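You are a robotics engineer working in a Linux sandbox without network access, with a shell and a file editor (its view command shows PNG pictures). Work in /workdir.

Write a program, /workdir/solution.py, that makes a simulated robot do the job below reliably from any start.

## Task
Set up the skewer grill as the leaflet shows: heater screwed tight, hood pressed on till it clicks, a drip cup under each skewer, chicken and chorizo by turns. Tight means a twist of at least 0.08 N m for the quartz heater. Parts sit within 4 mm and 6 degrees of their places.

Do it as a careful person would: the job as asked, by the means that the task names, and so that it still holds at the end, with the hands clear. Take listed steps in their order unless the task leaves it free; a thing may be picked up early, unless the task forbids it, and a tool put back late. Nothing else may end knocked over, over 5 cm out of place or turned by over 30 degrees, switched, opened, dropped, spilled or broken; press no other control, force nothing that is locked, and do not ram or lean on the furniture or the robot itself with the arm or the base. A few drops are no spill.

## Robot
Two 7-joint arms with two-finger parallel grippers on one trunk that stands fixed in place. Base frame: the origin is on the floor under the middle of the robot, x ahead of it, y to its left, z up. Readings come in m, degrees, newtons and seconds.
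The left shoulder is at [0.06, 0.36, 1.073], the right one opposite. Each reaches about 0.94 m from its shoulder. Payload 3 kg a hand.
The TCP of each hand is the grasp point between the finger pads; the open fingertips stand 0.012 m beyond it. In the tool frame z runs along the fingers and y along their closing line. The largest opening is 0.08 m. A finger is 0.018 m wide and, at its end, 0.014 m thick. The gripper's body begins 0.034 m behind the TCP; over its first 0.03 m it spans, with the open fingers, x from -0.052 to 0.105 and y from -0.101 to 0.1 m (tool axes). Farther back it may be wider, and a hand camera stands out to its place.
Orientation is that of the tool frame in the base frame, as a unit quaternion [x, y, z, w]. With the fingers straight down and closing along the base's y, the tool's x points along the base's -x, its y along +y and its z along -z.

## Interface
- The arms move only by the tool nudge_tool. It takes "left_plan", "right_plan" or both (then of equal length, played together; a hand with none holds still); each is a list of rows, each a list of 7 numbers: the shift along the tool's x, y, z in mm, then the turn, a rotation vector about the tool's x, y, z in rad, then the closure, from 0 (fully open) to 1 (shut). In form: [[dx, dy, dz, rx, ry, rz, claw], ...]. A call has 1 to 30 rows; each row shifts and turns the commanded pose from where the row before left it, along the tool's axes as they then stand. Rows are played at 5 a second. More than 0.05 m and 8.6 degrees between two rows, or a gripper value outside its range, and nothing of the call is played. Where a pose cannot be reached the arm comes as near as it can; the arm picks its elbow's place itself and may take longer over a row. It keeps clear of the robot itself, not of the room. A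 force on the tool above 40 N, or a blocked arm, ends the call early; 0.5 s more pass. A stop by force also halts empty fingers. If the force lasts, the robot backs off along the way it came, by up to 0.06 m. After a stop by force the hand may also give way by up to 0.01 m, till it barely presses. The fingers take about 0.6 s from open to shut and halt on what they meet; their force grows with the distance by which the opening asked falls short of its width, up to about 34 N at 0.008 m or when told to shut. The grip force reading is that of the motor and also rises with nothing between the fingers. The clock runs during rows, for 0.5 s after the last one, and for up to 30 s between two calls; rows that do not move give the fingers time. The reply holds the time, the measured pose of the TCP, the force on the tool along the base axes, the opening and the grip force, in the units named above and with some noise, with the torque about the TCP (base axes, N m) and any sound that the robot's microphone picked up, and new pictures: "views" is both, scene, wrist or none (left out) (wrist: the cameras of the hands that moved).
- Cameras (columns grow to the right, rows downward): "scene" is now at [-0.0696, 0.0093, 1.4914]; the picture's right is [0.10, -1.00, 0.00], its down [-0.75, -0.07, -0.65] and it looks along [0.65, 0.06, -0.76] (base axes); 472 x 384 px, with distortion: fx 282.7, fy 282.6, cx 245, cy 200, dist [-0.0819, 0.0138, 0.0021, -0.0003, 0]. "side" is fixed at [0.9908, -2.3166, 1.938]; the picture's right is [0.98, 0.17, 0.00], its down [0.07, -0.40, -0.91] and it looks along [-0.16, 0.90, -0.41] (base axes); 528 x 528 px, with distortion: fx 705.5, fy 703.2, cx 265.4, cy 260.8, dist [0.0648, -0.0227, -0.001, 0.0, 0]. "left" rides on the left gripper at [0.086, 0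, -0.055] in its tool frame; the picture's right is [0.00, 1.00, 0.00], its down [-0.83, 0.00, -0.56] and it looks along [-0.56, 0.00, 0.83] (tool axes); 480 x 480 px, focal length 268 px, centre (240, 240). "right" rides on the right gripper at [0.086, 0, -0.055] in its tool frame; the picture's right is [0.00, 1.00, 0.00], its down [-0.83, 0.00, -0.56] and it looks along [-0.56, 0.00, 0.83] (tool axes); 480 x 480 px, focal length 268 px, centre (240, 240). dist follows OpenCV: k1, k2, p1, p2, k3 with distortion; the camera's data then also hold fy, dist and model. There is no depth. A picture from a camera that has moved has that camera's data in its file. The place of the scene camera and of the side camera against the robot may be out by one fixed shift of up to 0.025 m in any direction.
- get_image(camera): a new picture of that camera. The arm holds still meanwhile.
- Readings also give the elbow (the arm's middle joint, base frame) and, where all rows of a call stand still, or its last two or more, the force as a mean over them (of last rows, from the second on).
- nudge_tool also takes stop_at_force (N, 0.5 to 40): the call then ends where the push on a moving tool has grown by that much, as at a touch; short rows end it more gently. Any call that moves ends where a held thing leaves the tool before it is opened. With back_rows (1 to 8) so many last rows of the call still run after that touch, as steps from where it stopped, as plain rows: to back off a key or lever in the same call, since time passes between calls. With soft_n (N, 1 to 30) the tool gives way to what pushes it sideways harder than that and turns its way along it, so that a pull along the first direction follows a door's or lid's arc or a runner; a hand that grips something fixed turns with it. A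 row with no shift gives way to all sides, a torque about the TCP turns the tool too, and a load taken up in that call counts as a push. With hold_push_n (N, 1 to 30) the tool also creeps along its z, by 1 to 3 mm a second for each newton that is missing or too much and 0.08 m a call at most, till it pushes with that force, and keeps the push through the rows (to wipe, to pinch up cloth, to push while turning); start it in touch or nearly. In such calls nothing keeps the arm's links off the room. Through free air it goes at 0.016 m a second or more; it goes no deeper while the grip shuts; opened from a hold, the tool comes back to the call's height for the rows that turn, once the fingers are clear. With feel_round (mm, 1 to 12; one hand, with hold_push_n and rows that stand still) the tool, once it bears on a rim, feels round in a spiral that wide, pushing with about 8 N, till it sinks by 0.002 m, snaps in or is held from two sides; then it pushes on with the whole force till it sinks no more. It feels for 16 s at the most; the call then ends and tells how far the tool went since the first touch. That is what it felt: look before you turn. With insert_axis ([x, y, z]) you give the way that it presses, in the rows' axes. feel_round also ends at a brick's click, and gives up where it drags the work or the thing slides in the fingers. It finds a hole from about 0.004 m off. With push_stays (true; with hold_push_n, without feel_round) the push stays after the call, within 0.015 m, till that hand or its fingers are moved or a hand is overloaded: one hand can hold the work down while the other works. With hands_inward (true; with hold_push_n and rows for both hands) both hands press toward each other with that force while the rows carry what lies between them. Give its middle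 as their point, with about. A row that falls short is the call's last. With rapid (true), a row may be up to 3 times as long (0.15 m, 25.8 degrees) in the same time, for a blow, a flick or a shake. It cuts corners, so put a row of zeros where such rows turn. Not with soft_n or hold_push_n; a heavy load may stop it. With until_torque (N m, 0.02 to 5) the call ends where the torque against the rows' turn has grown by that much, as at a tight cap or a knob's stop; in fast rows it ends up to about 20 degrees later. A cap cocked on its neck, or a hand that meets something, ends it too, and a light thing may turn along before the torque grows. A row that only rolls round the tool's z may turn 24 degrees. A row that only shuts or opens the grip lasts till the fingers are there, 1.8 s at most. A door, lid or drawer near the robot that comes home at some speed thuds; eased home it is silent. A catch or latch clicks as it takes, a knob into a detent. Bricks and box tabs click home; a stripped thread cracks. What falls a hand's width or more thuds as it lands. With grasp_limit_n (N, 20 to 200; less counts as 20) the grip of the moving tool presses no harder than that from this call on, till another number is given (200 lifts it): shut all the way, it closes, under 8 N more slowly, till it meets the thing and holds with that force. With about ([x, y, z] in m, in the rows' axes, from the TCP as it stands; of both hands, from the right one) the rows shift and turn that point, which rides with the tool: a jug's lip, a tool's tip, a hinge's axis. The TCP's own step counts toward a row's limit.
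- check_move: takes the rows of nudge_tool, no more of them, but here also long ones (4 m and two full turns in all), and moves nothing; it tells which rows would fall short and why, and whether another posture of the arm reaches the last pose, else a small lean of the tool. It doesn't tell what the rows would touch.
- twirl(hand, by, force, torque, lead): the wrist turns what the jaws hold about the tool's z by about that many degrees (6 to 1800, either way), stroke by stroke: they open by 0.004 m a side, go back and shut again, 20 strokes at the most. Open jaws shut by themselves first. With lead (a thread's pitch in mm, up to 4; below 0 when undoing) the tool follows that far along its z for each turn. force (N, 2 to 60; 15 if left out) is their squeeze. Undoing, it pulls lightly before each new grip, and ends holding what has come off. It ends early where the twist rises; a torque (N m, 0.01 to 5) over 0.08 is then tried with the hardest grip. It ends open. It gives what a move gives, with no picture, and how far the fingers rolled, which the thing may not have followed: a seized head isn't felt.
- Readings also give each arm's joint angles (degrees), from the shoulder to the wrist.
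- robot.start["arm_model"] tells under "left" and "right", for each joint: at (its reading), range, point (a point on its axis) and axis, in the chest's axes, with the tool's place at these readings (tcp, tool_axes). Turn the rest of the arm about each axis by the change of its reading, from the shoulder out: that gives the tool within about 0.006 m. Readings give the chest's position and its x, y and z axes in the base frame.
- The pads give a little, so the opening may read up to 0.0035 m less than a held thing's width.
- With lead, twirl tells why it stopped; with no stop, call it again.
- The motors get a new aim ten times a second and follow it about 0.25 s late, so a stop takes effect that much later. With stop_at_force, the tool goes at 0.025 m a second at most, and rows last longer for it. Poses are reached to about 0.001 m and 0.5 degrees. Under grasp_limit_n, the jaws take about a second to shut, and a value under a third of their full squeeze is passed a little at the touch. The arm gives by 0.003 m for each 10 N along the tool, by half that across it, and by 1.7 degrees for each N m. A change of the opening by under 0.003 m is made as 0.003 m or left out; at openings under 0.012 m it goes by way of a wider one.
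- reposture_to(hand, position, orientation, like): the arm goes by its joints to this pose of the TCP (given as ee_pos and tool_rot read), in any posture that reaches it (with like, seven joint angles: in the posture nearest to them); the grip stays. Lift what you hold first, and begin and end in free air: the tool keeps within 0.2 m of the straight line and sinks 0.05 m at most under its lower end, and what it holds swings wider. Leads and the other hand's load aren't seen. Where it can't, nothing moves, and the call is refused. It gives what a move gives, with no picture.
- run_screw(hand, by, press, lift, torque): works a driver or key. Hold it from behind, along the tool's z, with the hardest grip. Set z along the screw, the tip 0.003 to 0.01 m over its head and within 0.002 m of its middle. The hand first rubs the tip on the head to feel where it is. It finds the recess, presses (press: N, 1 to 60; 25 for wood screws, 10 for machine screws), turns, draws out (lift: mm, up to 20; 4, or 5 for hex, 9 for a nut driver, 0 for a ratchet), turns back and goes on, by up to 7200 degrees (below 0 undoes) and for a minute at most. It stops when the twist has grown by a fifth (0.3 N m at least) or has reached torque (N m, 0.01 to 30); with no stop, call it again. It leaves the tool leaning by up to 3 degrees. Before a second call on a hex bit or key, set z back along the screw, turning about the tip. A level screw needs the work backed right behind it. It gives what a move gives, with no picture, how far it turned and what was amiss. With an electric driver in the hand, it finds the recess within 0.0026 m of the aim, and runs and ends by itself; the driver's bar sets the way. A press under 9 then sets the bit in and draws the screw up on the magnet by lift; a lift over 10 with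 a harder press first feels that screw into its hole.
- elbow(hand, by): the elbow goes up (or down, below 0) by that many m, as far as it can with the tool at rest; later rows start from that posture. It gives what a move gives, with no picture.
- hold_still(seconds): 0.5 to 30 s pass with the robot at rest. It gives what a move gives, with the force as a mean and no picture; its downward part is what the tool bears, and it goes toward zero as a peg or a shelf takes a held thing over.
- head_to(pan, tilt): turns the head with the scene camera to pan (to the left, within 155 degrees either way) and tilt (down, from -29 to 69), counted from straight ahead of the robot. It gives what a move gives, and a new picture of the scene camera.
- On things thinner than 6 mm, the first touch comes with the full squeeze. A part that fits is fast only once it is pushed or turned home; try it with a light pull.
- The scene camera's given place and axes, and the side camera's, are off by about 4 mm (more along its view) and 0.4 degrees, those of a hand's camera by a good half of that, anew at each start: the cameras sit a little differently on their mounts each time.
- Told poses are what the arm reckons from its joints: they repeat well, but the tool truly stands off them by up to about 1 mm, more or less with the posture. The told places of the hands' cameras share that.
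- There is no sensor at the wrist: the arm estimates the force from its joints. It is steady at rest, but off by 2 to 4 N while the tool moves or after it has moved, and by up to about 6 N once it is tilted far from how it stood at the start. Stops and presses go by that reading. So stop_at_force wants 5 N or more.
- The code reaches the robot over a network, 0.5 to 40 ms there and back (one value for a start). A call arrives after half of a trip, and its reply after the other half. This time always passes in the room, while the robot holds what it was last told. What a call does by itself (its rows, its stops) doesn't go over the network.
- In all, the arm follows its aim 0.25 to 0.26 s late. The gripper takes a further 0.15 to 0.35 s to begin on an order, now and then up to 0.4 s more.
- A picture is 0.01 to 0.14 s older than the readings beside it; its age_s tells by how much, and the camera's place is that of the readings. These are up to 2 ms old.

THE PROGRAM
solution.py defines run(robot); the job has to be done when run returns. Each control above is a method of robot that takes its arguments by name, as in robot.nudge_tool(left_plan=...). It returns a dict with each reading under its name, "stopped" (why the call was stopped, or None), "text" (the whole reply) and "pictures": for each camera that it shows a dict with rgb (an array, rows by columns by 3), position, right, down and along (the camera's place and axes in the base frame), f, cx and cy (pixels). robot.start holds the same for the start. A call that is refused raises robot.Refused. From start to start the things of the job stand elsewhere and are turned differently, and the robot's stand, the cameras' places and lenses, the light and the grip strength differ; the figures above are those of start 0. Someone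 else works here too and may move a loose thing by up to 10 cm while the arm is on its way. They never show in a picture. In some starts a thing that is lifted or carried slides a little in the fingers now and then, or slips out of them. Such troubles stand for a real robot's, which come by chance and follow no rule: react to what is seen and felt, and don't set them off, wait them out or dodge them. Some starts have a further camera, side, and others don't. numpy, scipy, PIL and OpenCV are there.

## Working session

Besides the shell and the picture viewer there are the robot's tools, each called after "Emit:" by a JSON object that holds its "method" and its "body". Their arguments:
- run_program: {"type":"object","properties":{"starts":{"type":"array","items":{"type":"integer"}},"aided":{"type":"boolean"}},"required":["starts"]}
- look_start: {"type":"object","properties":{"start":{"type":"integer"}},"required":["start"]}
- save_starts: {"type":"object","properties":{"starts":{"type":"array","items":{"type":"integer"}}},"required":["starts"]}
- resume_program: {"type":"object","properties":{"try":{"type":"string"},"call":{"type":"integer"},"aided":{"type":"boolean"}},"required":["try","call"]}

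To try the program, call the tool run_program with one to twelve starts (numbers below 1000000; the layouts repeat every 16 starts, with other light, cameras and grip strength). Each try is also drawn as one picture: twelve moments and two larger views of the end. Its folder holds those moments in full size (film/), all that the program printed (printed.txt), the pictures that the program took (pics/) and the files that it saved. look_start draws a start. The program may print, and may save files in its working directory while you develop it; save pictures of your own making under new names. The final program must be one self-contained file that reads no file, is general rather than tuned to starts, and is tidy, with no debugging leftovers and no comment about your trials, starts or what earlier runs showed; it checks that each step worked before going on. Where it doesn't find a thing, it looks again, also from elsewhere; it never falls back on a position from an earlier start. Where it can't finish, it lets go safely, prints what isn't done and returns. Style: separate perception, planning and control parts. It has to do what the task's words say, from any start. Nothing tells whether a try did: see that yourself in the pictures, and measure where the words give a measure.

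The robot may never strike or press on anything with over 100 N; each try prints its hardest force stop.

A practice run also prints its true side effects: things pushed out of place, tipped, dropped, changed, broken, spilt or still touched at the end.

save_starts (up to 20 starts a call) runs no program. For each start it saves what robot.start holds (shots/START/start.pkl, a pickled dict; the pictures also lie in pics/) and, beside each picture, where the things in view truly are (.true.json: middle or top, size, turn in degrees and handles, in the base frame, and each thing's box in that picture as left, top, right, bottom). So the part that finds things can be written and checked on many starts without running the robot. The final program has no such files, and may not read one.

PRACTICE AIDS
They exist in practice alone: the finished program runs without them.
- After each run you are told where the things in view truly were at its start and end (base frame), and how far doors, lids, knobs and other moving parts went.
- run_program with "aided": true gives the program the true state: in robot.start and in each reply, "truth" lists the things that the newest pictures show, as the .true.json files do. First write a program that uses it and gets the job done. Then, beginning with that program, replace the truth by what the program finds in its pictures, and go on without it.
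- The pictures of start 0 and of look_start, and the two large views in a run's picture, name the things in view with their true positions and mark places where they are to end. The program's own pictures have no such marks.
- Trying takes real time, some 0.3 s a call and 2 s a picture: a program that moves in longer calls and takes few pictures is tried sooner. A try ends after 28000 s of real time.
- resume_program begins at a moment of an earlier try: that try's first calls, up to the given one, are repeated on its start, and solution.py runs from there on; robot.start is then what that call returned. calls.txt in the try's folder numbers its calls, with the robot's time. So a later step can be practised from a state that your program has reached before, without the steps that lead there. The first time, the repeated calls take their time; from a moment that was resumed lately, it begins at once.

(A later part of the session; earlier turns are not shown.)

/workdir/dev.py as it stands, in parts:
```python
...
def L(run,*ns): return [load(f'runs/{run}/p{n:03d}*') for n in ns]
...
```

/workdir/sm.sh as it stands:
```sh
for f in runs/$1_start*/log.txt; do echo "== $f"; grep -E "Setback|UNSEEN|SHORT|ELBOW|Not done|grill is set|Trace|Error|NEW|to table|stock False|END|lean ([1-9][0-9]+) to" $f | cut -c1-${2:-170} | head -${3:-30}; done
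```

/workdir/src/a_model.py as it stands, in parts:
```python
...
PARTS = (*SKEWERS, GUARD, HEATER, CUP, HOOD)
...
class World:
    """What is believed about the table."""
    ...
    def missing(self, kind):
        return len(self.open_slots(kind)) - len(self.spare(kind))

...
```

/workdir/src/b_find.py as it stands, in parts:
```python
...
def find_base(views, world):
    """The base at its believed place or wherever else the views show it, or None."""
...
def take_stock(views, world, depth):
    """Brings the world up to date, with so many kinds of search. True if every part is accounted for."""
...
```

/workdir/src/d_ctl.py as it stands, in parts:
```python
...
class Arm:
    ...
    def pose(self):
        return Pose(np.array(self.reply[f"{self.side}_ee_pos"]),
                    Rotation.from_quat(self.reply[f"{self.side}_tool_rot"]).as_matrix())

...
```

Emit:
{"method": "run_program", "body": {"starts": [1,3,4,5,6,8,9,10,11,12,13,14], "aided": true}}

```text
start 1: the program ran to its end; ended at 997 s after 454 calls; force stops 0; side effects: none; picture: runs/014_start1/film.png
truly, at the start (base frame, m): red grill base middle [0.672, -0.056, 0.779], turned -100.0 degrees; slotted heater guard middle [0.893, 0.204, 0.81], turned -93.0 degrees; drip cup middle [0.654, 0.142, 0.748], turned -58.0 degrees; chicken skewer middle [0.755, -0.251, 0.84], turned 148.0 degrees; drip cup middle [0.682, 0.229, 0.748], turned -90.0 degrees; chorizo skewer middle [0.824, -0.251, 0.84], turned -59.0 degrees; drip cup middle [0.632, 0.328, 0.748], turned -93.0 degrees; chicken skewer middle [0.754, -0.322, 0.84], turned 27.0 degrees; drip cup middle [0.742, 0.128, 0.748], turned -67.0 degrees; chorizo skewer middle [0.826, -0.319, 0.84], turned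 -163.0 degrees; drip cup middle [0.752, 0.226, 0.748], turned -84.0 degrees; chicken skewer middle [0.755, -0.39, 0.84], turned -23.0 degrees; drip cup middle [0.817, 0.352, 0.748], turned -125.0 degrees; chorizo skewer middle [0.823, -0.389, 0.84], turned -103.0 degrees; quartz heater middle [0.907, 0.072, 0.804], turned -73.0 degrees; guard hood middle [0.911, 0.341, 0.76], turned -109.0 degrees
truly, at the end (base frame, m): red grill base middle [0.672, -0.056, 0.779], turned -100.0 degrees; slotted heater guard middle [0.672, -0.056, 0.854], turned -117.0 degrees; drip cup middle [0.729, -0.106, 0.792], turned 122.0 degrees; chicken skewer middle [0.655, -0.133, 0.874], turned 153.0 degrees; drip cup middle [0.658, -0.131, 0.792], turned -67.0 degrees; chorizo skewer middle [0.73, -0.106, 0.874], turned 7.0 degrees; drip cup middle [0.744, -0.03, 0.792], turned 166.0 degrees; chicken skewer middle [0.614, -0.006, 0.874], turned 51.0 degrees; drip cup middle [0.613, -0.006, 0.792], turned -43.0 degrees; chorizo skewer middle [0.6, -0.082, 0.874], turned -140.0 degrees; drip cup middle [0.686, 0.019, 0.792], turned -156.0 degrees; chicken skewer middle [0.743, -0.028, 0.874], turned 12.0 degrees; drip cup middle [0.601, -0.081, 0.792], turned -119.0 degrees; chorizo skewer middle [0.685, 0.019, 0.874], turned -67.0 degrees; quartz heater middle [0.672, -0.056, 0.848], turned 107.0 degrees; guard hood middle [0.672, -0.056, 0.936], turned -146.0 degrees

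start 3: the program ran to its end; ended at 981 s after 445 calls; force stops 0; side effects: none; picture: runs/014_start3/film.png
truly, at the start (base frame, m): red grill base middle [0.699, -0.047, 0.779], turned -81.0 degrees; slotted heater guard middle [0.884, 0.209, 0.81], turned -82.0 degrees; drip cup middle [0.652, 0.132, 0.748], turned -105.0 degrees; chicken skewer middle [0.755, -0.251, 0.84], turned 148.0 degrees; drip cup middle [0.618, 0.234, 0.748], turned -95.0 degrees; chorizo skewer middle [0.824, -0.251, 0.84], turned -59.0 degrees; drip cup middle [0.676, 0.35, 0.748], turned -110.0 degrees; chicken skewer middle [0.754, -0.322, 0.84], turned 27.0 degrees; drip cup middle [0.796, 0.142, 0.748], turned -94.0 degrees; chorizo skewer middle [0.826, -0.319, 0.84], turned -163.0 degrees; drip cup middle [0.701, 0.267, 0.748], turned -113.0 degrees; chicken skewer middle [0.755, -0.39, 0.84], turned -23.0 degrees; drip cup middle [0.794, 0.246, 0.748], turned -63.0 degrees; chorizo skewer middle [0.823, -0.389, 0.84], turned -103.0 degrees; quartz heater middle [0.861, 0.123, 0.804], turned -95.0 degrees; guard hood middle [0.902, 0.347, 0.76], turned -82.0 degrees
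truly, at the end (base frame, m): red grill base middle [0.699, -0.047, 0.779], turned -81.0 degrees; slotted heater guard middle [0.699, -0.047, 0.854], turned -100.0 degrees; drip cup middle [0.71, -0.122, 0.792], turned 20.0 degrees; chicken skewer middle [0.707, -0.121, 0.874], turned 153.0 degrees; drip cup middle [0.769, -0.074, 0.792], turned -35.0 degrees; chorizo skewer middle [0.769, -0.074, 0.874], turned -41.0 degrees; drip cup middle [0.64, -0.093, 0.792], turned -84.0 degrees; chicken skewer middle [0.627, -0.021, 0.874], turned 51.0 degrees; drip cup middle [0.628, -0.02, 0.792], turned -60.0 degrees; chorizo skewer middle [0.641, -0.092, 0.874], turned -146.0 degrees; drip cup middle [0.757, 0.0, 0.792], turned 163.0 degrees; chicken skewer middle [0.756, 0.003, 0.874], turned -23.0 degrees; drip cup middle [0.687, 0.029, 0.792], turned -123.0 degrees; chorizo skewer middle [0.69, 0.027, 0.874], turned -109.0 degrees; quartz heater middle [0.699, -0.047, 0.848], turned 49.0 degrees; guard hood middle [0.699, -0.047, 0.936], turned -111.0 degrees

start 4: the program did not end by itself; ended at 25 s after 16 calls; force stops 0; side effects: none; picture: runs/014_start4/film.png
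truly, at the start (base frame, m): red grill base middle [0.701, -0.031, 0.779], turned -93.0 degrees; slotted heater guard middle [0.956, 0.233, 0.81], turned -108.0 degrees; drip cup middle [0.639, 0.15, 0.748], turned -93.0 degrees; chicken skewer middle [0.755, -0.251, 0.84], turned 148.0 degrees; drip cup middle [0.605, 0.234, 0.748], turned -80.0 degrees; chorizo skewer middle [0.824, -0.251, 0.84], turned -59.0 degrees; drip cup middle [0.711, 0.352, 0.748], turned -61.0 degrees; chicken skewer middle [0.754, -0.322, 0.84], turned 27.0 degrees; drip cup middle [0.733, 0.14, 0.748], turned -116.0 degrees; chorizo skewer middle [0.826, -0.319, 0.84], turned -163.0 degrees; drip cup middle [0.749, 0.228, 0.748], turned -82.0 degrees; chicken skewer middle [0.755, -0.39, 0.84], turned -23.0 degrees; drip cup middle [0.838, 0.226, 0.748], turned -82.0 degrees; chorizo skewer middle [0.823, -0.389, 0.84], turned -103.0 degrees; quartz heater middle [0.877, 0.111, 0.804], turned -127.0 degrees; guard hood middle [0.91, 0.321, 0.76], turned -122.0 degrees
truly, at the end (base frame, m): red grill base middle [0.701, -0.031, 0.779], turned -93.0 degrees; slotted heater guard middle [0.956, 0.233, 0.81], turned -108.0 degrees; drip cup middle [0.639, 0.15, 0.748], turned -93.0 degrees; chicken skewer middle [0.755, -0.251, 0.84], turned 148.0 degrees; drip cup middle [0.605, 0.234, 0.748], turned -80.0 degrees; chorizo skewer middle [0.824, -0.251, 0.84], turned -59.0 degrees; drip cup middle [0.711, 0.352, 0.748], turned -61.0 degrees; chicken skewer middle [0.754, -0.322, 0.84], turned 27.0 degrees; drip cup middle [0.733, 0.14, 0.748], turned -116.0 degrees; chorizo skewer middle [0.826, -0.319, 0.84], turned -163.0 degrees; drip cup middle [0.749, 0.228, 0.748], turned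 -82.0 degrees; chicken skewer middle [0.755, -0.39, 0.84], turned -23.0 degrees; drip cup middle [0.838, 0.226, 0.748], turned -82.0 degrees; chorizo skewer middle [0.823, -0.389, 0.84], turned -103.0 degrees; quartz heater middle [0.877, 0.111, 0.804], turned -127.0 degrees; guard hood middle [0.91, 0.321, 0.76], turned -122.0 degrees

start 5: the program ran to its end; ended at 1051 s after 476 calls; force stops 0; side effects: none; picture: runs/014_start5/film.png
truly, at the start (base frame, m): red grill base middle [0.704, -0.052, 0.779], turned -75.0 degrees; slotted heater guard middle [0.896, 0.209, 0.81], turned -87.0 degrees; drip cup middle [0.688, 0.144, 0.748], turned -82.0 degrees; chicken skewer middle [0.755, -0.251, 0.84], turned 148.0 degrees; drip cup middle [0.717, 0.229, 0.748], turned -94.0 degrees; chorizo skewer middle [0.824, -0.251, 0.84], turned -59.0 degrees; drip cup middle [0.623, 0.294, 0.748], turned -85.0 degrees; chicken skewer middle [0.754, -0.322, 0.84], turned 27.0 degrees; drip cup middle [0.765, 0.144, 0.748], turned -90.0 degrees; chorizo skewer middle [0.826, -0.319, 0.84], turned -163.0 degrees; drip cup middle [0.816, 0.224, 0.748], turned -85.0 degrees; chicken skewer middle [0.755, -0.39, 0.84], turned -23.0 degrees; drip cup middle [0.741, 0.33, 0.748], turned -91.0 degrees; chorizo skewer middle [0.823, -0.389, 0.84], turned -103.0 degrees; quartz heater middle [0.878, 0.035, 0.804], turned -110.0 degrees; guard hood middle [0.893, 0.332, 0.76], turned -91.0 degrees
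truly, at the end (base frame, m): red grill base middle [0.704, -0.052, 0.779], turned -75.0 degrees; slotted heater guard middle [0.704, -0.052, 0.854], turned -105.0 degrees; drip cup middle [0.777, -0.073, 0.792], turned 79.0 degrees; chicken skewer middle [0.722, -0.126, 0.874], turned 159.0 degrees; drip cup middle [0.722, -0.125, 0.792], turned -55.0 degrees; chorizo skewer middle [0.776, -0.074, 0.874], turned -35.0 degrees; drip cup middle [0.758, 0.001, 0.792], turned 173.0 degrees; chicken skewer middle [0.629, -0.033, 0.874], turned 51.0 degrees; drip cup middle [0.631, -0.032, 0.792], turned -60.0 degrees; chorizo skewer middle [0.647, -0.105, 0.874], turned -147.0 degrees; drip cup middle [0.685, 0.02, 0.792], turned -139.0 degrees; chicken skewer middle [0.755, 0.001, 0.874], turned -17.0 degrees; drip cup middle [0.65, -0.106, 0.792], turned -61.0 degrees; chorizo skewer middle [0.682, 0.02, 0.874], turned -96.0 degrees; quartz heater middle [0.704, -0.052, 0.848], turned 65.0 degrees; guard hood middle [0.704, -0.052, 0.936], turned -121.0 degrees

start 6: the program ran to its end; ended at 1018 s after 457 calls; force stops 0; side effects: none; picture: runs/014_start6/film.png
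truly, at the start (base frame, m): red grill base middle [0.679, -0.041, 0.779], turned -85.0 degrees; slotted heater guard middle [0.952, 0.231, 0.81], turned -100.0 degrees; drip cup middle [0.713, 0.149, 0.748], turned -97.0 degrees; chicken skewer middle [0.755, -0.251, 0.84], turned 148.0 degrees; drip cup middle [0.604, 0.23, 0.748], turned -118.0 degrees; chorizo skewer middle [0.824, -0.251, 0.84], turned -59.0 degrees; drip cup middle [0.621, 0.338, 0.748], turned -104.0 degrees; chicken skewer middle [0.754, -0.322, 0.84], turned 27.0 degrees; drip cup middle [0.829, 0.134, 0.748], turned -85.0 degrees; chorizo skewer middle [0.826, -0.319, 0.84], turned -163.0 degrees; drip cup middle [0.79, 0.232, 0.748], turned -95.0 degrees; chicken skewer middle [0.755, -0.39, 0.84], turned -23.0 degrees; drip cup middle [0.702, 0.338, 0.748], turned -109.0 degrees; chorizo skewer middle [0.823, -0.389, 0.84], turned -103.0 degrees; quartz heater middle [0.861, 0.039, 0.804], turned -71.0 degrees; guard hood middle [0.877, 0.325, 0.76], turned -92.0 degrees
truly, at the end (base frame, m): red grill base middle [0.679, -0.041, 0.779], turned -85.0 degrees; slotted heater guard middle [0.68, -0.04, 0.854], turned -129.0 degrees; drip cup middle [0.617, -0.084, 0.792], turned -27.0 degrees; chicken skewer middle [0.78, -0.203, 0.754], turned 91.0 degrees; drip cup middle [0.748, -0.072, 0.792], turned -39.0 degrees; chorizo skewer middle [0.824, -0.251, 0.84], turned -59.0 degrees; drip cup middle [0.742, 0.003, 0.792], turned 90.0 degrees; chicken skewer middle [0.613, -0.007, 0.874], turned 50.0 degrees; drip cup middle [0.611, -0.008, 0.792], turned -114.0 degrees; chorizo skewer middle [0.826, -0.319, 0.84], turned -163.0 degrees; drip cup middle [0.673, 0.035, 0.792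], turned -161.0 degrees; chicken skewer middle [0.745, 0.004, 0.874], turned -30.0 degrees; drip cup middle [0.687, -0.117, 0.792], turned 143.0 degrees; chorizo skewer middle [0.823, -0.389, 0.84], turned -103.0 degrees; quartz heater middle [0.679, -0.041, 0.848], turned 104.0 degrees; guard hood middle [0.68, -0.04, 0.936], turned -123.0 degrees

start 8: the program ran to its end; ended at 1016 s after 485 calls; force stops 0; side effects: none; picture: runs/014_start8/film.png
truly, at the start (base frame, m): red grill base middle [0.737, -0.072, 0.779], turned -79.0 degrees; slotted heater guard middle [0.873, 0.234, 0.81], turned -87.0 degrees; drip cup middle [0.613, 0.143, 0.748], turned -65.0 degrees; chicken skewer middle [0.755, -0.251, 0.84], turned 148.0 degrees; drip cup middle [0.697, 0.171, 0.748], turned -68.0 degrees; chorizo skewer middle [0.824, -0.251, 0.84], turned -59.0 degrees; drip cup middle [0.714, 0.35, 0.748], turned -63.0 degrees; chicken skewer middle [0.754, -0.322, 0.84], turned 27.0 degrees; drip cup middle [0.809, 0.13, 0.748], turned -92.0 degrees; chorizo skewer middle [0.826, -0.319, 0.84], turned -163.0 degrees; drip cup middle [0.794, 0.209, 0.748], turned -97.0 degrees; chicken skewer middle [0.755, -0.39, 0.84], turned -23.0 degrees; drip cup middle [0.804, 0.306, 0.748], turned -92.0 degrees; chorizo skewer middle [0.823, -0.389, 0.84], turned -103.0 degrees; quartz heater middle [0.892, 0.116, 0.804], turned -103.0 degrees; guard hood middle [0.81, 0.386, 0.76], turned -83.0 degrees
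truly, at the end (base frame, m): red grill base middle [0.737, -0.072, 0.779], turned -79.0 degrees; slotted heater guard middle [0.737, -0.072, 0.854], turned -110.0 degrees; drip cup middle [0.809, -0.096, 0.792], turned -5.0 degrees; chicken skewer middle [0.751, -0.146, 0.874], turned 148.0 degrees; drip cup middle [0.751, -0.145, 0.792], turned -38.0 degrees; chorizo skewer middle [0.805, -0.097, 0.874], turned -35.0 degrees; drip cup middle [0.723, 0.002, 0.792], turned -128.0 degrees; chicken skewer middle [0.667, -0.047, 0.874], turned 51.0 degrees; drip cup middle [0.665, -0.046, 0.792], turned -67.0 degrees; chorizo skewer middle [0.681, -0.122, 0.874], turned -147.0 degrees; drip cup middle [0.794, -0.022, 0.792], turned -169.0 degrees; chicken skewer middle [0.794, -0.023, 0.874], turned -17.0 degrees; drip cup middle [0.68, -0.121, 0.792], turned -62.0 degrees; chorizo skewer middle [0.724, 0.003, 0.874], turned -125.0 degrees; quartz heater middle [0.737, -0.072, 0.848], turned 84.0 degrees; guard hood middle [0.737, -0.072, 0.936], turned -113.0 degrees

start 9: the program did not end by itself; ended at 25 s after 16 calls; force stops 0; side effects: none; picture: runs/014_start9/film.png
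truly, at the start (base frame, m): red grill base middle [0.691, -0.059, 0.779], turned -74.0 degrees; slotted heater guard middle [0.898, 0.212, 0.81], turned -79.0 degrees; drip cup middle [0.643, 0.167, 0.748], turned -94.0 degrees; chicken skewer middle [0.755, -0.251, 0.84], turned 148.0 degrees; drip cup middle [0.629, 0.245, 0.748], turned -103.0 degrees; chorizo skewer middle [0.824, -0.251, 0.84], turned -59.0 degrees; drip cup middle [0.694, 0.341, 0.748], turned -62.0 degrees; chicken skewer middle [0.754, -0.322, 0.84], turned 27.0 degrees; drip cup middle [0.803, 0.129, 0.748], turned -95.0 degrees; chorizo skewer middle [0.826, -0.319, 0.84], turned -163.0 degrees; drip cup middle [0.766, 0.215, 0.748], turned -86.0 degrees; chicken skewer middle [0.755, -0.39, 0.84], turned -23.0 degrees; drip cup middle [0.785, 0.315, 0.748], turned -90.0 degrees; chorizo skewer middle [0.823, -0.389, 0.84], turned -103.0 degrees; quartz heater middle [0.879, 0.058, 0.804], turned -83.0 degrees; guard hood middle [0.873, 0.358, 0.76], turned -73.0 degrees
truly, at the end (base frame, m): red grill base middle [0.691, -0.059, 0.779], turned -74.0 degrees; slotted heater guard middle [0.898, 0.212, 0.81], turned -79.0 degrees; drip cup middle [0.643, 0.167, 0.748], turned -94.0 degrees; chicken skewer middle [0.755, -0.251, 0.84], turned 148.0 degrees; drip cup middle [0.629, 0.245, 0.748], turned -103.0 degrees; chorizo skewer middle [0.824, -0.251, 0.84], turned -59.0 degrees; drip cup middle [0.694, 0.341, 0.748], turned -62.0 degrees; chicken skewer middle [0.754, -0.322, 0.84], turned 27.0 degrees; drip cup middle [0.803, 0.129, 0.748], turned -95.0 degrees; chorizo skewer middle [0.826, -0.319, 0.84], turned -163.0 degrees; drip cup middle [0.766, 0.215, 0.748], turned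 -86.0 degrees; chicken skewer middle [0.755, -0.39, 0.84], turned -23.0 degrees; drip cup middle [0.785, 0.315, 0.748], turned -90.0 degrees; chorizo skewer middle [0.823, -0.389, 0.84], turned -103.0 degrees; quartz heater middle [0.879, 0.058, 0.804], turned -83.0 degrees; guard hood middle [0.873, 0.358, 0.76], turned -73.0 degrees

start 10: the program ran to its end; ended at 916 s after 428 calls; force stops 0; side effects: none; picture: runs/014_start10/film.png
truly, at the start (base frame, m): red grill base middle [0.717, -0.047, 0.779], turned -88.0 degrees; slotted heater guard middle [0.92, 0.238, 0.81], turned -78.0 degrees; drip cup middle [0.646, 0.148, 0.748], turned -89.0 degrees; chicken skewer middle [0.755, -0.25, 0.84], turned 148.0 degrees; drip cup middle [0.718, 0.199, 0.748], turned -99.0 degrees; chorizo skewer middle [0.824, -0.251, 0.84], turned -59.0 degrees; drip cup middle [0.599, 0.343, 0.748], turned -124.0 degrees; chicken skewer middle [0.754, -0.321, 0.84], turned 27.0 degrees; drip cup middle [0.83, 0.139, 0.748], turned -115.0 degrees; chorizo skewer middle [0.826, -0.319, 0.84], turned -163.0 degrees; drip cup middle [0.72, 0.12, 0.748], turned -87.0 degrees; chicken skewer middle [0.755, -0.39, 0.84], turned -23.0 degrees; drip cup middle [0.836, 0.239, 0.748], turned -125.0 degrees; chorizo skewer middle [0.823, -0.389, 0.84], turned -103.0 degrees; quartz heater middle [0.908, 0.152, 0.804], turned -119.0 degrees; guard hood middle [0.881, 0.329, 0.76], turned -122.0 degrees
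truly, at the end (base frame, m): red grill base middle [0.717, -0.047, 0.779], turned -88.0 degrees; slotted heater guard middle [0.718, -0.047, 0.854], turned -103.0 degrees; drip cup middle [0.785, -0.083, 0.792], turned 31.0 degrees; chicken skewer middle [0.72, -0.123, 0.874], turned 153.0 degrees; drip cup middle [0.72, -0.123, 0.792], turned -67.0 degrees; chorizo skewer middle [0.781, -0.082, 0.874], turned -46.0 degrees; drip cup middle [0.78, -0.008, 0.792], turned 141.0 degrees; chicken skewer middle [0.648, -0.015, 0.874], turned 50.0 degrees; drip cup middle [0.651, -0.012, 0.792], turned -163.0 degrees; chorizo skewer middle [0.653, -0.088, 0.874], turned -147.0 degrees; drip cup middle [0.653, -0.088, 0.792], turned -3.0 degrees; chicken skewer middle [0.781, -0.004, 0.874], turned -29.0 degrees; drip cup middle [0.714, 0.029, 0.792], turned 169.0 degrees; chorizo skewer middle [0.714, 0.028, 0.874], turned -48.0 degrees; quartz heater middle [0.717, -0.047, 0.848], turned 21.0 degrees; guard hood middle [0.718, -0.047, 0.936], turned -151.0 degrees

start 11: the program ran to its end; ended at 1009 s after 485 calls; force stops 0; side effects: none; picture: runs/014_start11/film.png
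truly, at the start (base frame, m): red grill base middle [0.678, -0.068, 0.779], turned -80.0 degrees; slotted heater guard middle [0.945, 0.217, 0.81], turned -52.0 degrees; drip cup middle [0.717, 0.141, 0.748], turned -116.0 degrees; chicken skewer middle [0.755, -0.251, 0.84], turned 148.0 degrees; drip cup middle [0.63, 0.253, 0.748], turned -108.0 degrees; chorizo skewer middle [0.824, -0.251, 0.84], turned -59.0 degrees; drip cup middle [0.691, 0.346, 0.748], turned -90.0 degrees; chicken skewer middle [0.754, -0.322, 0.84], turned 27.0 degrees; drip cup middle [0.842, 0.143, 0.748], turned -95.0 degrees; chorizo skewer middle [0.826, -0.319, 0.84], turned -163.0 degrees; drip cup middle [0.744, 0.226, 0.748], turned -88.0 degrees; chicken skewer middle [0.755, -0.39, 0.84], turned -23.0 degrees; drip cup middle [0.851, 0.256, 0.748], turned -103.0 degrees; chorizo skewer middle [0.823, -0.389, 0.84], turned -103.0 degrees; quartz heater middle [0.876, 0.078, 0.804], turned -94.0 degrees; guard hood middle [0.762, 0.384, 0.76], turned -94.0 degrees
truly, at the end (base frame, m): red grill base middle [0.677, -0.068, 0.779], turned -80.0 degrees; slotted heater guard middle [0.678, -0.068, 0.854], turned -77.0 degrees; drip cup middle [0.69, -0.143, 0.792], turned -55.0 degrees; chicken skewer middle [0.687, -0.144, 0.874], turned 158.0 degrees; drip cup middle [0.75, -0.095, 0.792], turned -24.0 degrees; chorizo skewer middle [0.752, -0.096, 0.874], turned -42.0 degrees; drip cup middle [0.736, -0.019, 0.792], turned 161.0 degrees; chicken skewer middle [0.605, -0.045, 0.874], turned 51.0 degrees; drip cup middle [0.607, -0.042, 0.792], turned -100.0 degrees; chorizo skewer middle [0.618, -0.118, 0.874], turned -146.0 degrees; drip cup middle [0.665, 0.006,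 0.792], turned -141.0 degrees; chicken skewer middle [0.733, -0.019, 0.874], turned -23.0 degrees; drip cup middle [0.62, -0.117, 0.792], turned -73.0 degrees; chorizo skewer middle [0.664, 0.007, 0.874], turned -110.0 degrees; quartz heater middle [0.677, -0.068, 0.848], turned 68.0 degrees; guard hood middle [0.678, -0.068, 0.936], turned -130.0 degrees

start 12: the program did not end by itself; ended at 26 s after 16 calls; force stops 0; side effects: none; picture: runs/014_start12/film.png
truly, at the start (base frame, m): red grill base middle [0.71, -0.066, 0.779], turned -80.0 degrees; slotted heater guard middle [0.968, 0.222, 0.81], turned -113.0 degrees; drip cup middle [0.621, 0.127, 0.748], turned -56.0 degrees; chicken skewer middle [0.755, -0.251, 0.84], turned 148.0 degrees; drip cup middle [0.641, 0.225, 0.748], turned -68.0 degrees; chorizo skewer middle [0.824, -0.251, 0.84], turned -59.0 degrees; drip cup middle [0.651, 0.341, 0.748], turned -115.0 degrees; chicken skewer middle [0.754, -0.322, 0.84], turned 27.0 degrees; drip cup middle [0.724, 0.138, 0.748], turned -96.0 degrees; chorizo skewer middle [0.826, -0.319, 0.84], turned -163.0 degrees; drip cup middle [0.746, 0.228, 0.748], turned -82.0 degrees; chicken skewer middle [0.755, -0.39, 0.84], turned -23.0 degrees; drip cup middle [0.878, 0.237, 0.748], turned -64.0 degrees; chorizo skewer middle [0.823, -0.389, 0.84], turned -103.0 degrees; quartz heater middle [0.879, 0.157, 0.804], turned -100.0 degrees; guard hood middle [0.778, 0.385, 0.76], turned -114.0 degrees
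truly, at the end (base frame, m): red grill base middle [0.71, -0.066, 0.779], turned -80.0 degrees; slotted heater guard middle [0.968, 0.222, 0.81], turned -113.0 degrees; drip cup middle [0.621, 0.127, 0.748], turned -56.0 degrees; chicken skewer middle [0.755, -0.251, 0.84], turned 148.0 degrees; drip cup middle [0.641, 0.225, 0.748], turned -68.0 degrees; chorizo skewer middle [0.824, -0.251, 0.84], turned -59.0 degrees; drip cup middle [0.651, 0.341, 0.748], turned -115.0 degrees; chicken skewer middle [0.754, -0.322, 0.84], turned 27.0 degrees; drip cup middle [0.724, 0.138, 0.748], turned -96.0 degrees; chorizo skewer middle [0.826, -0.319, 0.84], turned -163.0 degrees; drip cup middle [0.746, 0.228, 0.748], turned -82.0 degrees; chicken skewer middle [0.755, -0.39, 0.84], turned -23.0 degrees; drip cup middle [0.878, 0.237, 0.748], turned -64.0 degrees; chorizo skewer middle [0.823, -0.389, 0.84], turned -103.0 degrees; quartz heater middle [0.879, 0.157, 0.804], turned -100.0 degrees; guard hood middle [0.778, 0.385, 0.76], turned -114.0 degrees

start 13: the program ran to its end; ended at 930 s after 435 calls; force stops 0; side effects: none; picture: runs/014_start13/film.png
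truly, at the start (base frame, m): red grill base middle [0.685, -0.077, 0.779], turned -81.0 degrees; slotted heater guard middle [0.917, 0.222, 0.81], turned -56.0 degrees; drip cup middle [0.706, 0.104, 0.748], turned -100.0 degrees; chicken skewer middle [0.755, -0.251, 0.84], turned 148.0 degrees; drip cup middle [0.64, 0.203, 0.748], turned -59.0 degrees; chorizo skewer middle [0.824, -0.251, 0.84], turned -59.0 degrees; drip cup middle [0.636, 0.315, 0.748], turned -66.0 degrees; chicken skewer middle [0.754, -0.322, 0.84], turned 27.0 degrees; drip cup middle [0.799, 0.137, 0.748], turned -97.0 degrees; chorizo skewer middle [0.826, -0.319, 0.84], turned -163.0 degrees; drip cup middle [0.829, 0.221, 0.748], turned -65.0 degrees; chicken skewer middle [0.755, -0.39, 0.84], turned -23.0 degrees; drip cup middle [0.72, 0.26, 0.748], turned -86.0 degrees; chorizo skewer middle [0.823, -0.389, 0.84], turned -103.0 degrees; quartz heater middle [0.863, 0.126, 0.804], turned -71.0 degrees; guard hood middle [0.778, 0.399, 0.76], turned -100.0 degrees
truly, at the end (base frame, m): red grill base middle [0.685, -0.077, 0.779], turned -81.0 degrees; slotted heater guard middle [0.686, -0.077, 0.854], turned -86.0 degrees; drip cup middle [0.697, -0.151, 0.792], turned 38.0 degrees; chicken skewer middle [0.694, -0.152, 0.874], turned 153.0 degrees; drip cup middle [0.756, -0.103, 0.792], turned 24.0 degrees; chorizo skewer middle [0.755, -0.102, 0.874], turned -36.0 degrees; drip cup middle [0.744, -0.028, 0.792], turned -160.0 degrees; chicken skewer middle [0.614, -0.05, 0.874], turned 52.0 degrees; drip cup middle [0.626, -0.126, 0.792], turned -61.0 degrees; chorizo skewer middle [0.627, -0.127, 0.874], turned -146.0 degrees; drip cup middle [0.614, -0.049, 0.792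], turned -77.0 degrees; chicken skewer middle [0.746, -0.026, 0.874], turned -23.0 degrees; drip cup middle [0.673, -0.002, 0.792], turned -145.0 degrees; chorizo skewer middle [0.671, 0.0, 0.874], turned -110.0 degrees; quartz heater middle [0.685, -0.077, 0.848], turned 80.0 degrees; guard hood middle [0.686, -0.077, 0.936], turned -141.0 degrees

start 14: the program did not end by itself; ended at 28 s after 16 calls; force stops 0; side effects: none; picture: runs/014_start14/film.png
truly, at the start (base frame, m): red grill base middle [0.697, -0.065, 0.779], turned -74.0 degrees; slotted heater guard middle [0.887, 0.212, 0.81], turned -89.0 degrees; drip cup middle [0.692, 0.124, 0.748], turned -90.0 degrees; chicken skewer middle [0.755, -0.251, 0.84], turned 148.0 degrees; drip cup middle [0.651, 0.227, 0.748], turned -83.0 degrees; chorizo skewer middle [0.824, -0.251, 0.84], turned -59.0 degrees; drip cup middle [0.666, 0.335, 0.748], turned -74.0 degrees; chicken skewer middle [0.754, -0.322, 0.84], turned 27.0 degrees; drip cup middle [0.779, 0.126, 0.748], turned -75.0 degrees; chorizo skewer middle [0.826, -0.319, 0.84], turned -163.0 degrees; drip cup middle [0.746, 0.232, 0.748], turned -81.0 degrees; chicken skewer middle [0.755, -0.39, 0.84], turned -23.0 degrees; drip cup middle [0.845, 0.343, 0.748], turned -73.0 degrees; chorizo skewer middle [0.823, -0.389, 0.84], turned -103.0 degrees; quartz heater middle [0.858, 0.119, 0.804], turned -61.0 degrees; guard hood middle [0.924, 0.331, 0.76], turned -80.0 degrees
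truly, at the end (base frame, m): red grill base middle [0.697, -0.065, 0.779], turned -74.0 degrees; slotted heater guard middle [0.887, 0.212, 0.81], turned -89.0 degrees; drip cup middle [0.692, 0.124, 0.748], turned -90.0 degrees; chicken skewer middle [0.755, -0.251, 0.84], turned 148.0 degrees; drip cup middle [0.651, 0.227, 0.748], turned -83.0 degrees; chorizo skewer middle [0.824, -0.251, 0.84], turned -59.0 degrees; drip cup middle [0.666, 0.335, 0.748], turned -74.0 degrees; chicken skewer middle [0.754, -0.322, 0.84], turned 27.0 degrees; drip cup middle [0.779, 0.126, 0.748], turned -75.0 degrees; chorizo skewer middle [0.826, -0.319, 0.84], turned -163.0 degrees; drip cup middle [0.746, 0.232, 0.748], turned -81.0 degrees; chicken skewer middle [0.755, -0.39, 0.84], turned -23.0 degrees; drip cup middle [0.845, 0.343, 0.748], turned -73.0 degrees; chorizo skewer middle [0.823, -0.389, 0.84], turned -103.0 degrees; quartz heater middle [0.858, 0.119, 0.804], turned -61.0 degrees; guard hood middle [0.924, 0.331, 0.76], turned -80.0 degrees
```

```bash
cd /workdir; ls runs/014_start4; cat runs/014_start4/printed.txt | tr -s ' ' | tail -5; tail -3 runs/014_start4/calls.txt; cat runs/014_start4/log.txt; free -m; dmesg 2>/dev/null | tail -5; grep -h "find base" runs/014_start*/log.txt; bash sm.sh 014
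```

```text
calls.txt
film
film.png
log.txt
p001_look_from.pkl
p002_look_from.pkl
p003_look_from.pkl
p004_look_from.pkl
p005_look_from.pkl
p006_look_from.pkl
pics
printed.txt
solution.py
14 22.8 s get_image
15 25.4 s nudge_tool
16 25.4 s get_image
[2 p0 c2]     left {'like': [0, 10, 0, 115, 0, 55, 0]} elbow [0.1192, 0.3519, 1.3941] [0.128, 0.358, 1.3921] [2.6, -2.6, -1.0, 124.1, 2.2, 48.7, -9.9] None 
[6 p0 c4]     right {'like': [0, 10, 0, 115, 0, 55, 0]} elbow [0.1459, -0.3329, 1.3871] [0.127, -0.3591, 1.393] [4.9, -2.7, -3.0, 124.3, 1.7, 48.4, -9.1] None 
               total        used        free      shared  buff/cache   available
Mem:            3984         359        3404          13         451        3625
Swap:              0           0           0
[24 p6 c16]      find base 1/1 leans 1 27s 1.04 1.04 1.04
[26 p6 c16]      find base 1/1 leans 1 29s 0.90 0.90 0.85
[27 p6 c16]      find base 1/1 leans 1 26s 0.84 0.83 0.83
[27 p6 c16]      find base 1/1 leans 1 26s 1.02 1.02 1.01
[25 p6 c16]      find base 1/1 leans 1 26s 0.94 0.93 0.93
[26 p6 c16]      find base 1/1 leans 1 26s 0.93 0.92 0.91
[24 p6 c16]      find base 1/1 leans 1 26s 0.91 0.91 0.90
[26 p6 c16]      find base 1/1 leans 1 26s 0.90 0.90 0.89
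== runs/014_start1/log.txt
Setback in putting on the cup on spindle 2: the cup left the fingers
[409 p58 c158]      take_stock cup v6 UNSEEN 0.15  err [ -12.8 -233.3   43.2] tilt 0
[409 p58 c158]      take_stock cup v6 UNSEEN 0.13  err [   0.9 -158.5   43.2] tilt 0
[409 p58 c158]      take_stock cup v6 UNSEEN 0.11  err [ -84.4 -258.9   43.2] tilt 0
[409 p58 c158]      take_stock cup v6 UNSEEN 0.12  err [ -57.1 -109.3   43.2] tilt 0
[409 p58 c158]      take_stock cup v6 UNSEEN 0.09  err [ -59.3 -228.7   43.2] tilt 0
[409 p58 c158]      take_stock cup v6 UNSEEN 0.10  err [ -45.6 -153.9   43.2] tilt 0
[409 p58 c158]    NEW cup [658.9 146.9 746.9] lean 0 az -141  err [-0.1 -0.1 -1.1] tilt 0
The grill is set up.
[997 p156 c454] END cpu 223 {'left': array([-0.8, -0.1,  4.7]), 'right': array([-3. ,  0.6, -0.9])}
== runs/014_start10/log.txt
The grill is set up.
[916 p146 c428] END cpu 188 {'left': array([0.5, 0. , 0.8]), 'right': array([-1.7,  2.6, -0.4])}
== runs/014_start11/log.txt
[432 p60 c167]      reach cup v1 UNSEEN 0.10  err [-0.8 -0.7 -0.3] tilt 0
Setback in putting on the cup on spindle 3: the cup is not between the fingers
[459 p66 c182]    NEW cup [686.5 256.6 747.2] lean 0 az 176  err [-0.5 -0.4 -0.8] tilt 0
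The grill is set up.
[1009 p170 c485] END cpu 210 {'left': array([ 0.2,  1. , -2.2]), 'right': array([-1.8,  3. ,  2.1])}
== runs/014_start12/log.txt
== runs/014_start13/log.txt
The grill is set up.
[930 p148 c435] END cpu 182 {'left': array([1.1, 1.6, 5.8]), 'right': array([-1.9,  0.6,  2.8])}
== runs/014_start14/log.txt
== runs/014_start3/log.txt
[447 p59 c170]      reach cup v1 UNSEEN 0.07  err [ 0.1 -0.7 -0. ] tilt 0
Setback in putting on the cup on spindle 3: the cup is not where it was
[472 p65 c184]    NEW cup [731.6 430.  747.3] lean 0 az -126  err [ 1.6 -1.  -0.7] tilt 0
The grill is set up.
[981 p155 c445] END cpu 216 {'left': array([2.2, 0.2, 2. ]), 'right': array([-0.2,  0.5,  1.3])}
== runs/014_start4/log.txt
== runs/014_start5/log.txt
[26 p6 c16]   stock False 32s table 0.7445 posts 45 bare 241 base [703.5 -50.4 744.5] yaw 44 err [-0.5  1.6  4.5] tilt 0 missing [('heater', 1)]
[82 p12 c29]    NEW heater [878.7  37.3 807.7] lean 0 az 63  err [0.7 2.3 3.7] tilt 0
Setback in putting on the cup on spindle 2: the cup left the fingers
[471 p64 c182]      take_stock cup v6 UNSEEN 0.09  err [  11.2 -217.2   44.1] tilt 0
[471 p64 c182]      take_stock cup v6 UNSEEN 0.13  err [  -7.7 -143.6   44.1] tilt 0
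[471 p64 c182]      take_stock cup v6 UNSEEN 0.10  err [  41.  -270.4   44.1] tilt 0
[471 p64 c182]      take_stock cup v6 UNSEEN 0.13  err [   3.1 -123.2   44.1] tilt 0
[471 p64 c182]      take_stock cup v6 UNSEEN 0.09  err [ -32.3 -250.    44.1] tilt 0
[471 p64 c182]      take_stock cup v6 UNSEEN 0.10  err [ -51.2 -176.4   44.1] tilt 0
[471 p64 c182]    NEW cup [680.5 144.1 748.2] lean 0 az 158  err [-0.5  0.1  0.2] tilt 0
[561 p72 c208]     ELBOW right [0.166, -0.5211, 1.336]
The grill is set up.
[1051 p160 c476] END cpu 249 {'left': array([-1.3,  0. , -3.5]), 'right': array([ 1. , -2.1,  4.6])}
== runs/014_start6/log.txt
Setback in putting on the guard: the guard left the fingers
[306 p40 c108]      take_stock guard v6 UNSEEN 0.12  err [-255.1 -271.8   44.9] tilt 0
[306 p40 c108]    NEW guard [933.5 229.5 810.3] lean 0 az 150  err [-0.5 -1.5  0.3] tilt 0
Setback in putting on the cup on spindle 3: the cup left the fingers
[537 p74 c212]      take_stock cup v6 UNSEEN 0.13  err [-6.9 75.   0.9] tilt 0
[537 p74 c212]      take_stock cup v6 UNSEEN 0.13  err [-62.1 -44.5   0.9] tilt 0
[537 p74 c212]      take_stock cup v6 UNSEEN 0.14  err [ -40.9 -114.1   44.9] tilt 0
[537 p74 c212]      take_stock cup v6 UNSEEN 0.10  err [-131.1  -12.6    0.9] tilt 0
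[537 p74 c212]      take_stock cup v6 UNSEEN 0.13  err [-138.    63.1    0.9] tilt 0
[537 p74 c212]    NEW cup [642.6 234.2 748.3] lean 0 az 137  err [ 0.6 -0.8  0.3] tilt 0
Setback in putting on the chicken on spindle 1: the chicken left the fingers
[927 p138 c408]      take_stock chicken v6 UNSEEN 0.25  err [  73.1 -109.5    1. ] tilt 3
[927 p138 c408]    NEW chicken [ 782.6 -203.5  751.3] lean 90 az 1  err [ 2.6 -0.5 -2.7] tilt 90
Setback in putting on the chicken on spindle 1: the chicken cannot be taken as it lies
Setback in putting on the chicken on spindle 1: the chicken cannot be taken as it lies
Setback in putting on the chicken on spindle 1: the chicken cannot be taken as it lies
Setback in putting on the chicken on spindle 1: the chicken cannot be taken as it lies
Setback in putting on the chicken on spindle 1: the chicken cannot be taken as it lies
Not done: putting on the chicken on spindle 1, putting on the chorizo on spindle 4, putting on the chorizo on spindle 2, putting on the chorizo on spindle 6
[1018 p162 c457] END cpu 224 {'left': array([1.4, 0.8, 3.8]), 'right': array([ 1.4,  2.2, -6.9])}
== runs/014_start8/log.txt
[26 p6 c16]   stock False 33s table 0.7398 posts 42 bare 242 base [739.  -71.  739.8] yaw 40 err [ 2.   1.  -0.2] tilt 0 missing [('heater', 1)]
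[83 p12 c29]    NEW heater [892.2 116.1 803.3] lean 0 az -174  err [ 0.2  0.1 -0.7] tilt 0
The grill is set up.
[1016 p170 c485] END cpu 225 {'left': array([ 0.4,  1.9, -0.2]), 'right': array([ 1.5,  1. , -1.3])}
== runs/014_start9/log.txt
```

```bash
cd /workdir && cat > t.py <<'EOF'
from dev import *
import dev,resource,cProfile,pstats
c0=dev.candidates
def cand(*a):
    t=time.time();r=c0(*a);print('  cand',a[1].name,len(r[0]),f'{time.time()-t:.1f}s',resource.getrusage(0).ru_maxrss//1000,'MB');return r
dev.candidates=cand
for r in sys.argv[1:]:
    vs=L(f'014_start{r}',*range(1,7));w=World();t=time.time()
    pr=cProfile.Profile();pr.enable()
    w.base=find_base(vs,w);w.table=w.base.pose.p[2];print(w.base.pose.p,time.time()-t)
    print(r,take_stock(vs,w,2),[(k.name,w.missing(k)) for k in PARTS if w.missing(k)],time.time()-t,resource.getrusage(0).ru_maxrss//1000,'MB')
    pr.disable()
pstats.Stats(pr).sort_stats('tottime').print_stats(12)
EOF
python t.py 4 9 14 10 | cut -c1-150
```

```text
  cand base 25264 0.5s 225 MB
[ 0.7  -0.03  0.74] 19.083418130874634
  cand chicken 138 0.0s 591 MB
  cand chorizo 155 0.0s 591 MB
  cand guard 573 0.0s 591 MB
  cand heater 8112 0.0s 591 MB
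  cand cup 12965 0.0s 591 MB
  cand hood 738 0.0s 591 MB
4 True [] 27.676615238189697 591 MB
  cand base 18370 0.5s 591 MB
[ 0.69 -0.06  0.74] 17.16498851776123
  cand chicken 138 0.0s 616 MB
  cand chorizo 152 0.0s 616 MB
  cand guard 586 0.0s 616 MB
  cand heater 6492 0.0s 616 MB
  cand cup 11586 0.0s 616 MB
  cand hood 613 0.0s 616 MB
9 True [] 24.802504301071167 616 MB
  cand base 18422 0.4s 616 MB
[ 0.7  -0.06  0.74] 15.903742551803589
  cand chicken 130 0.0s 643 MB
  cand chorizo 150 0.0s 643 MB
  cand guard 535 0.0s 643 MB
  cand heater 6747 0.0s 643 MB
  cand cup 11805 0.1s 643 MB
  cand hood 681 0.0s 643 MB
14 True [] 24.495005130767822 643 MB
  cand base 24748 0.5s 643 MB
[ 0.71 -0.05  0.74] 17.98122811317444
  cand chicken 122 0.0s 645 MB
  cand chorizo 131 0.0s 645 MB
  cand guard 929 0.0s 645 MB
  cand heater 6441 0.0s 645 MB
  cand cup 12841 0.1s 645 MB
  cand hood 834 0.0s 645 MB
10 True [] 25.898991107940674 645 MB
         1782988 function calls (1780881 primitive calls) in 25.887 seconds

   Ordered by: internal time
   List reduced from 314 to 12 due to restriction <12>

   ncalls  tottime  percall  cumtime  percall filename:lineno(function)
     3510   10.194    0.003   11.639    0.003 /workdir/src/b_see.py:223(agreement)
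    11622    1.979    0.000    2.797    0.000 /workdir/src/b_see.py:40(hides)
     1716    1.972    0.001    3.473    0.002 /workdir/src/b_see.py:234(improved)
    16278    1.492    0.000    1.492    0.000 /workdir/src/b_see.py:162(pixels)
    80699    1.420    0.000    1.420    0.000 {method 'reduce' of 'numpy.ufunc' objects}
     9245    0.912    0.000    1.291    0.000 /workdir/src/b_see.py:169(read)
    31520    0.809    0.000    0.809    0.000 {method 'astype' of 'numpy.ndarray' objects}
       14    0.736    0.053    4.360    0.311 /workdir/src/b_find.py:128(likeness)
     2504    0.615    0.000    1.815    0.001 /workdir/src/b_find.py:143(<genexpr>)
    34866    0.457    0.000    0.457    0.000 /workdir/src/b_see.py:45(<genexpr>)
     1202    0.446    0.000    1.685    0.001 /workdir/src/b_see.py:182(edges_along)
```

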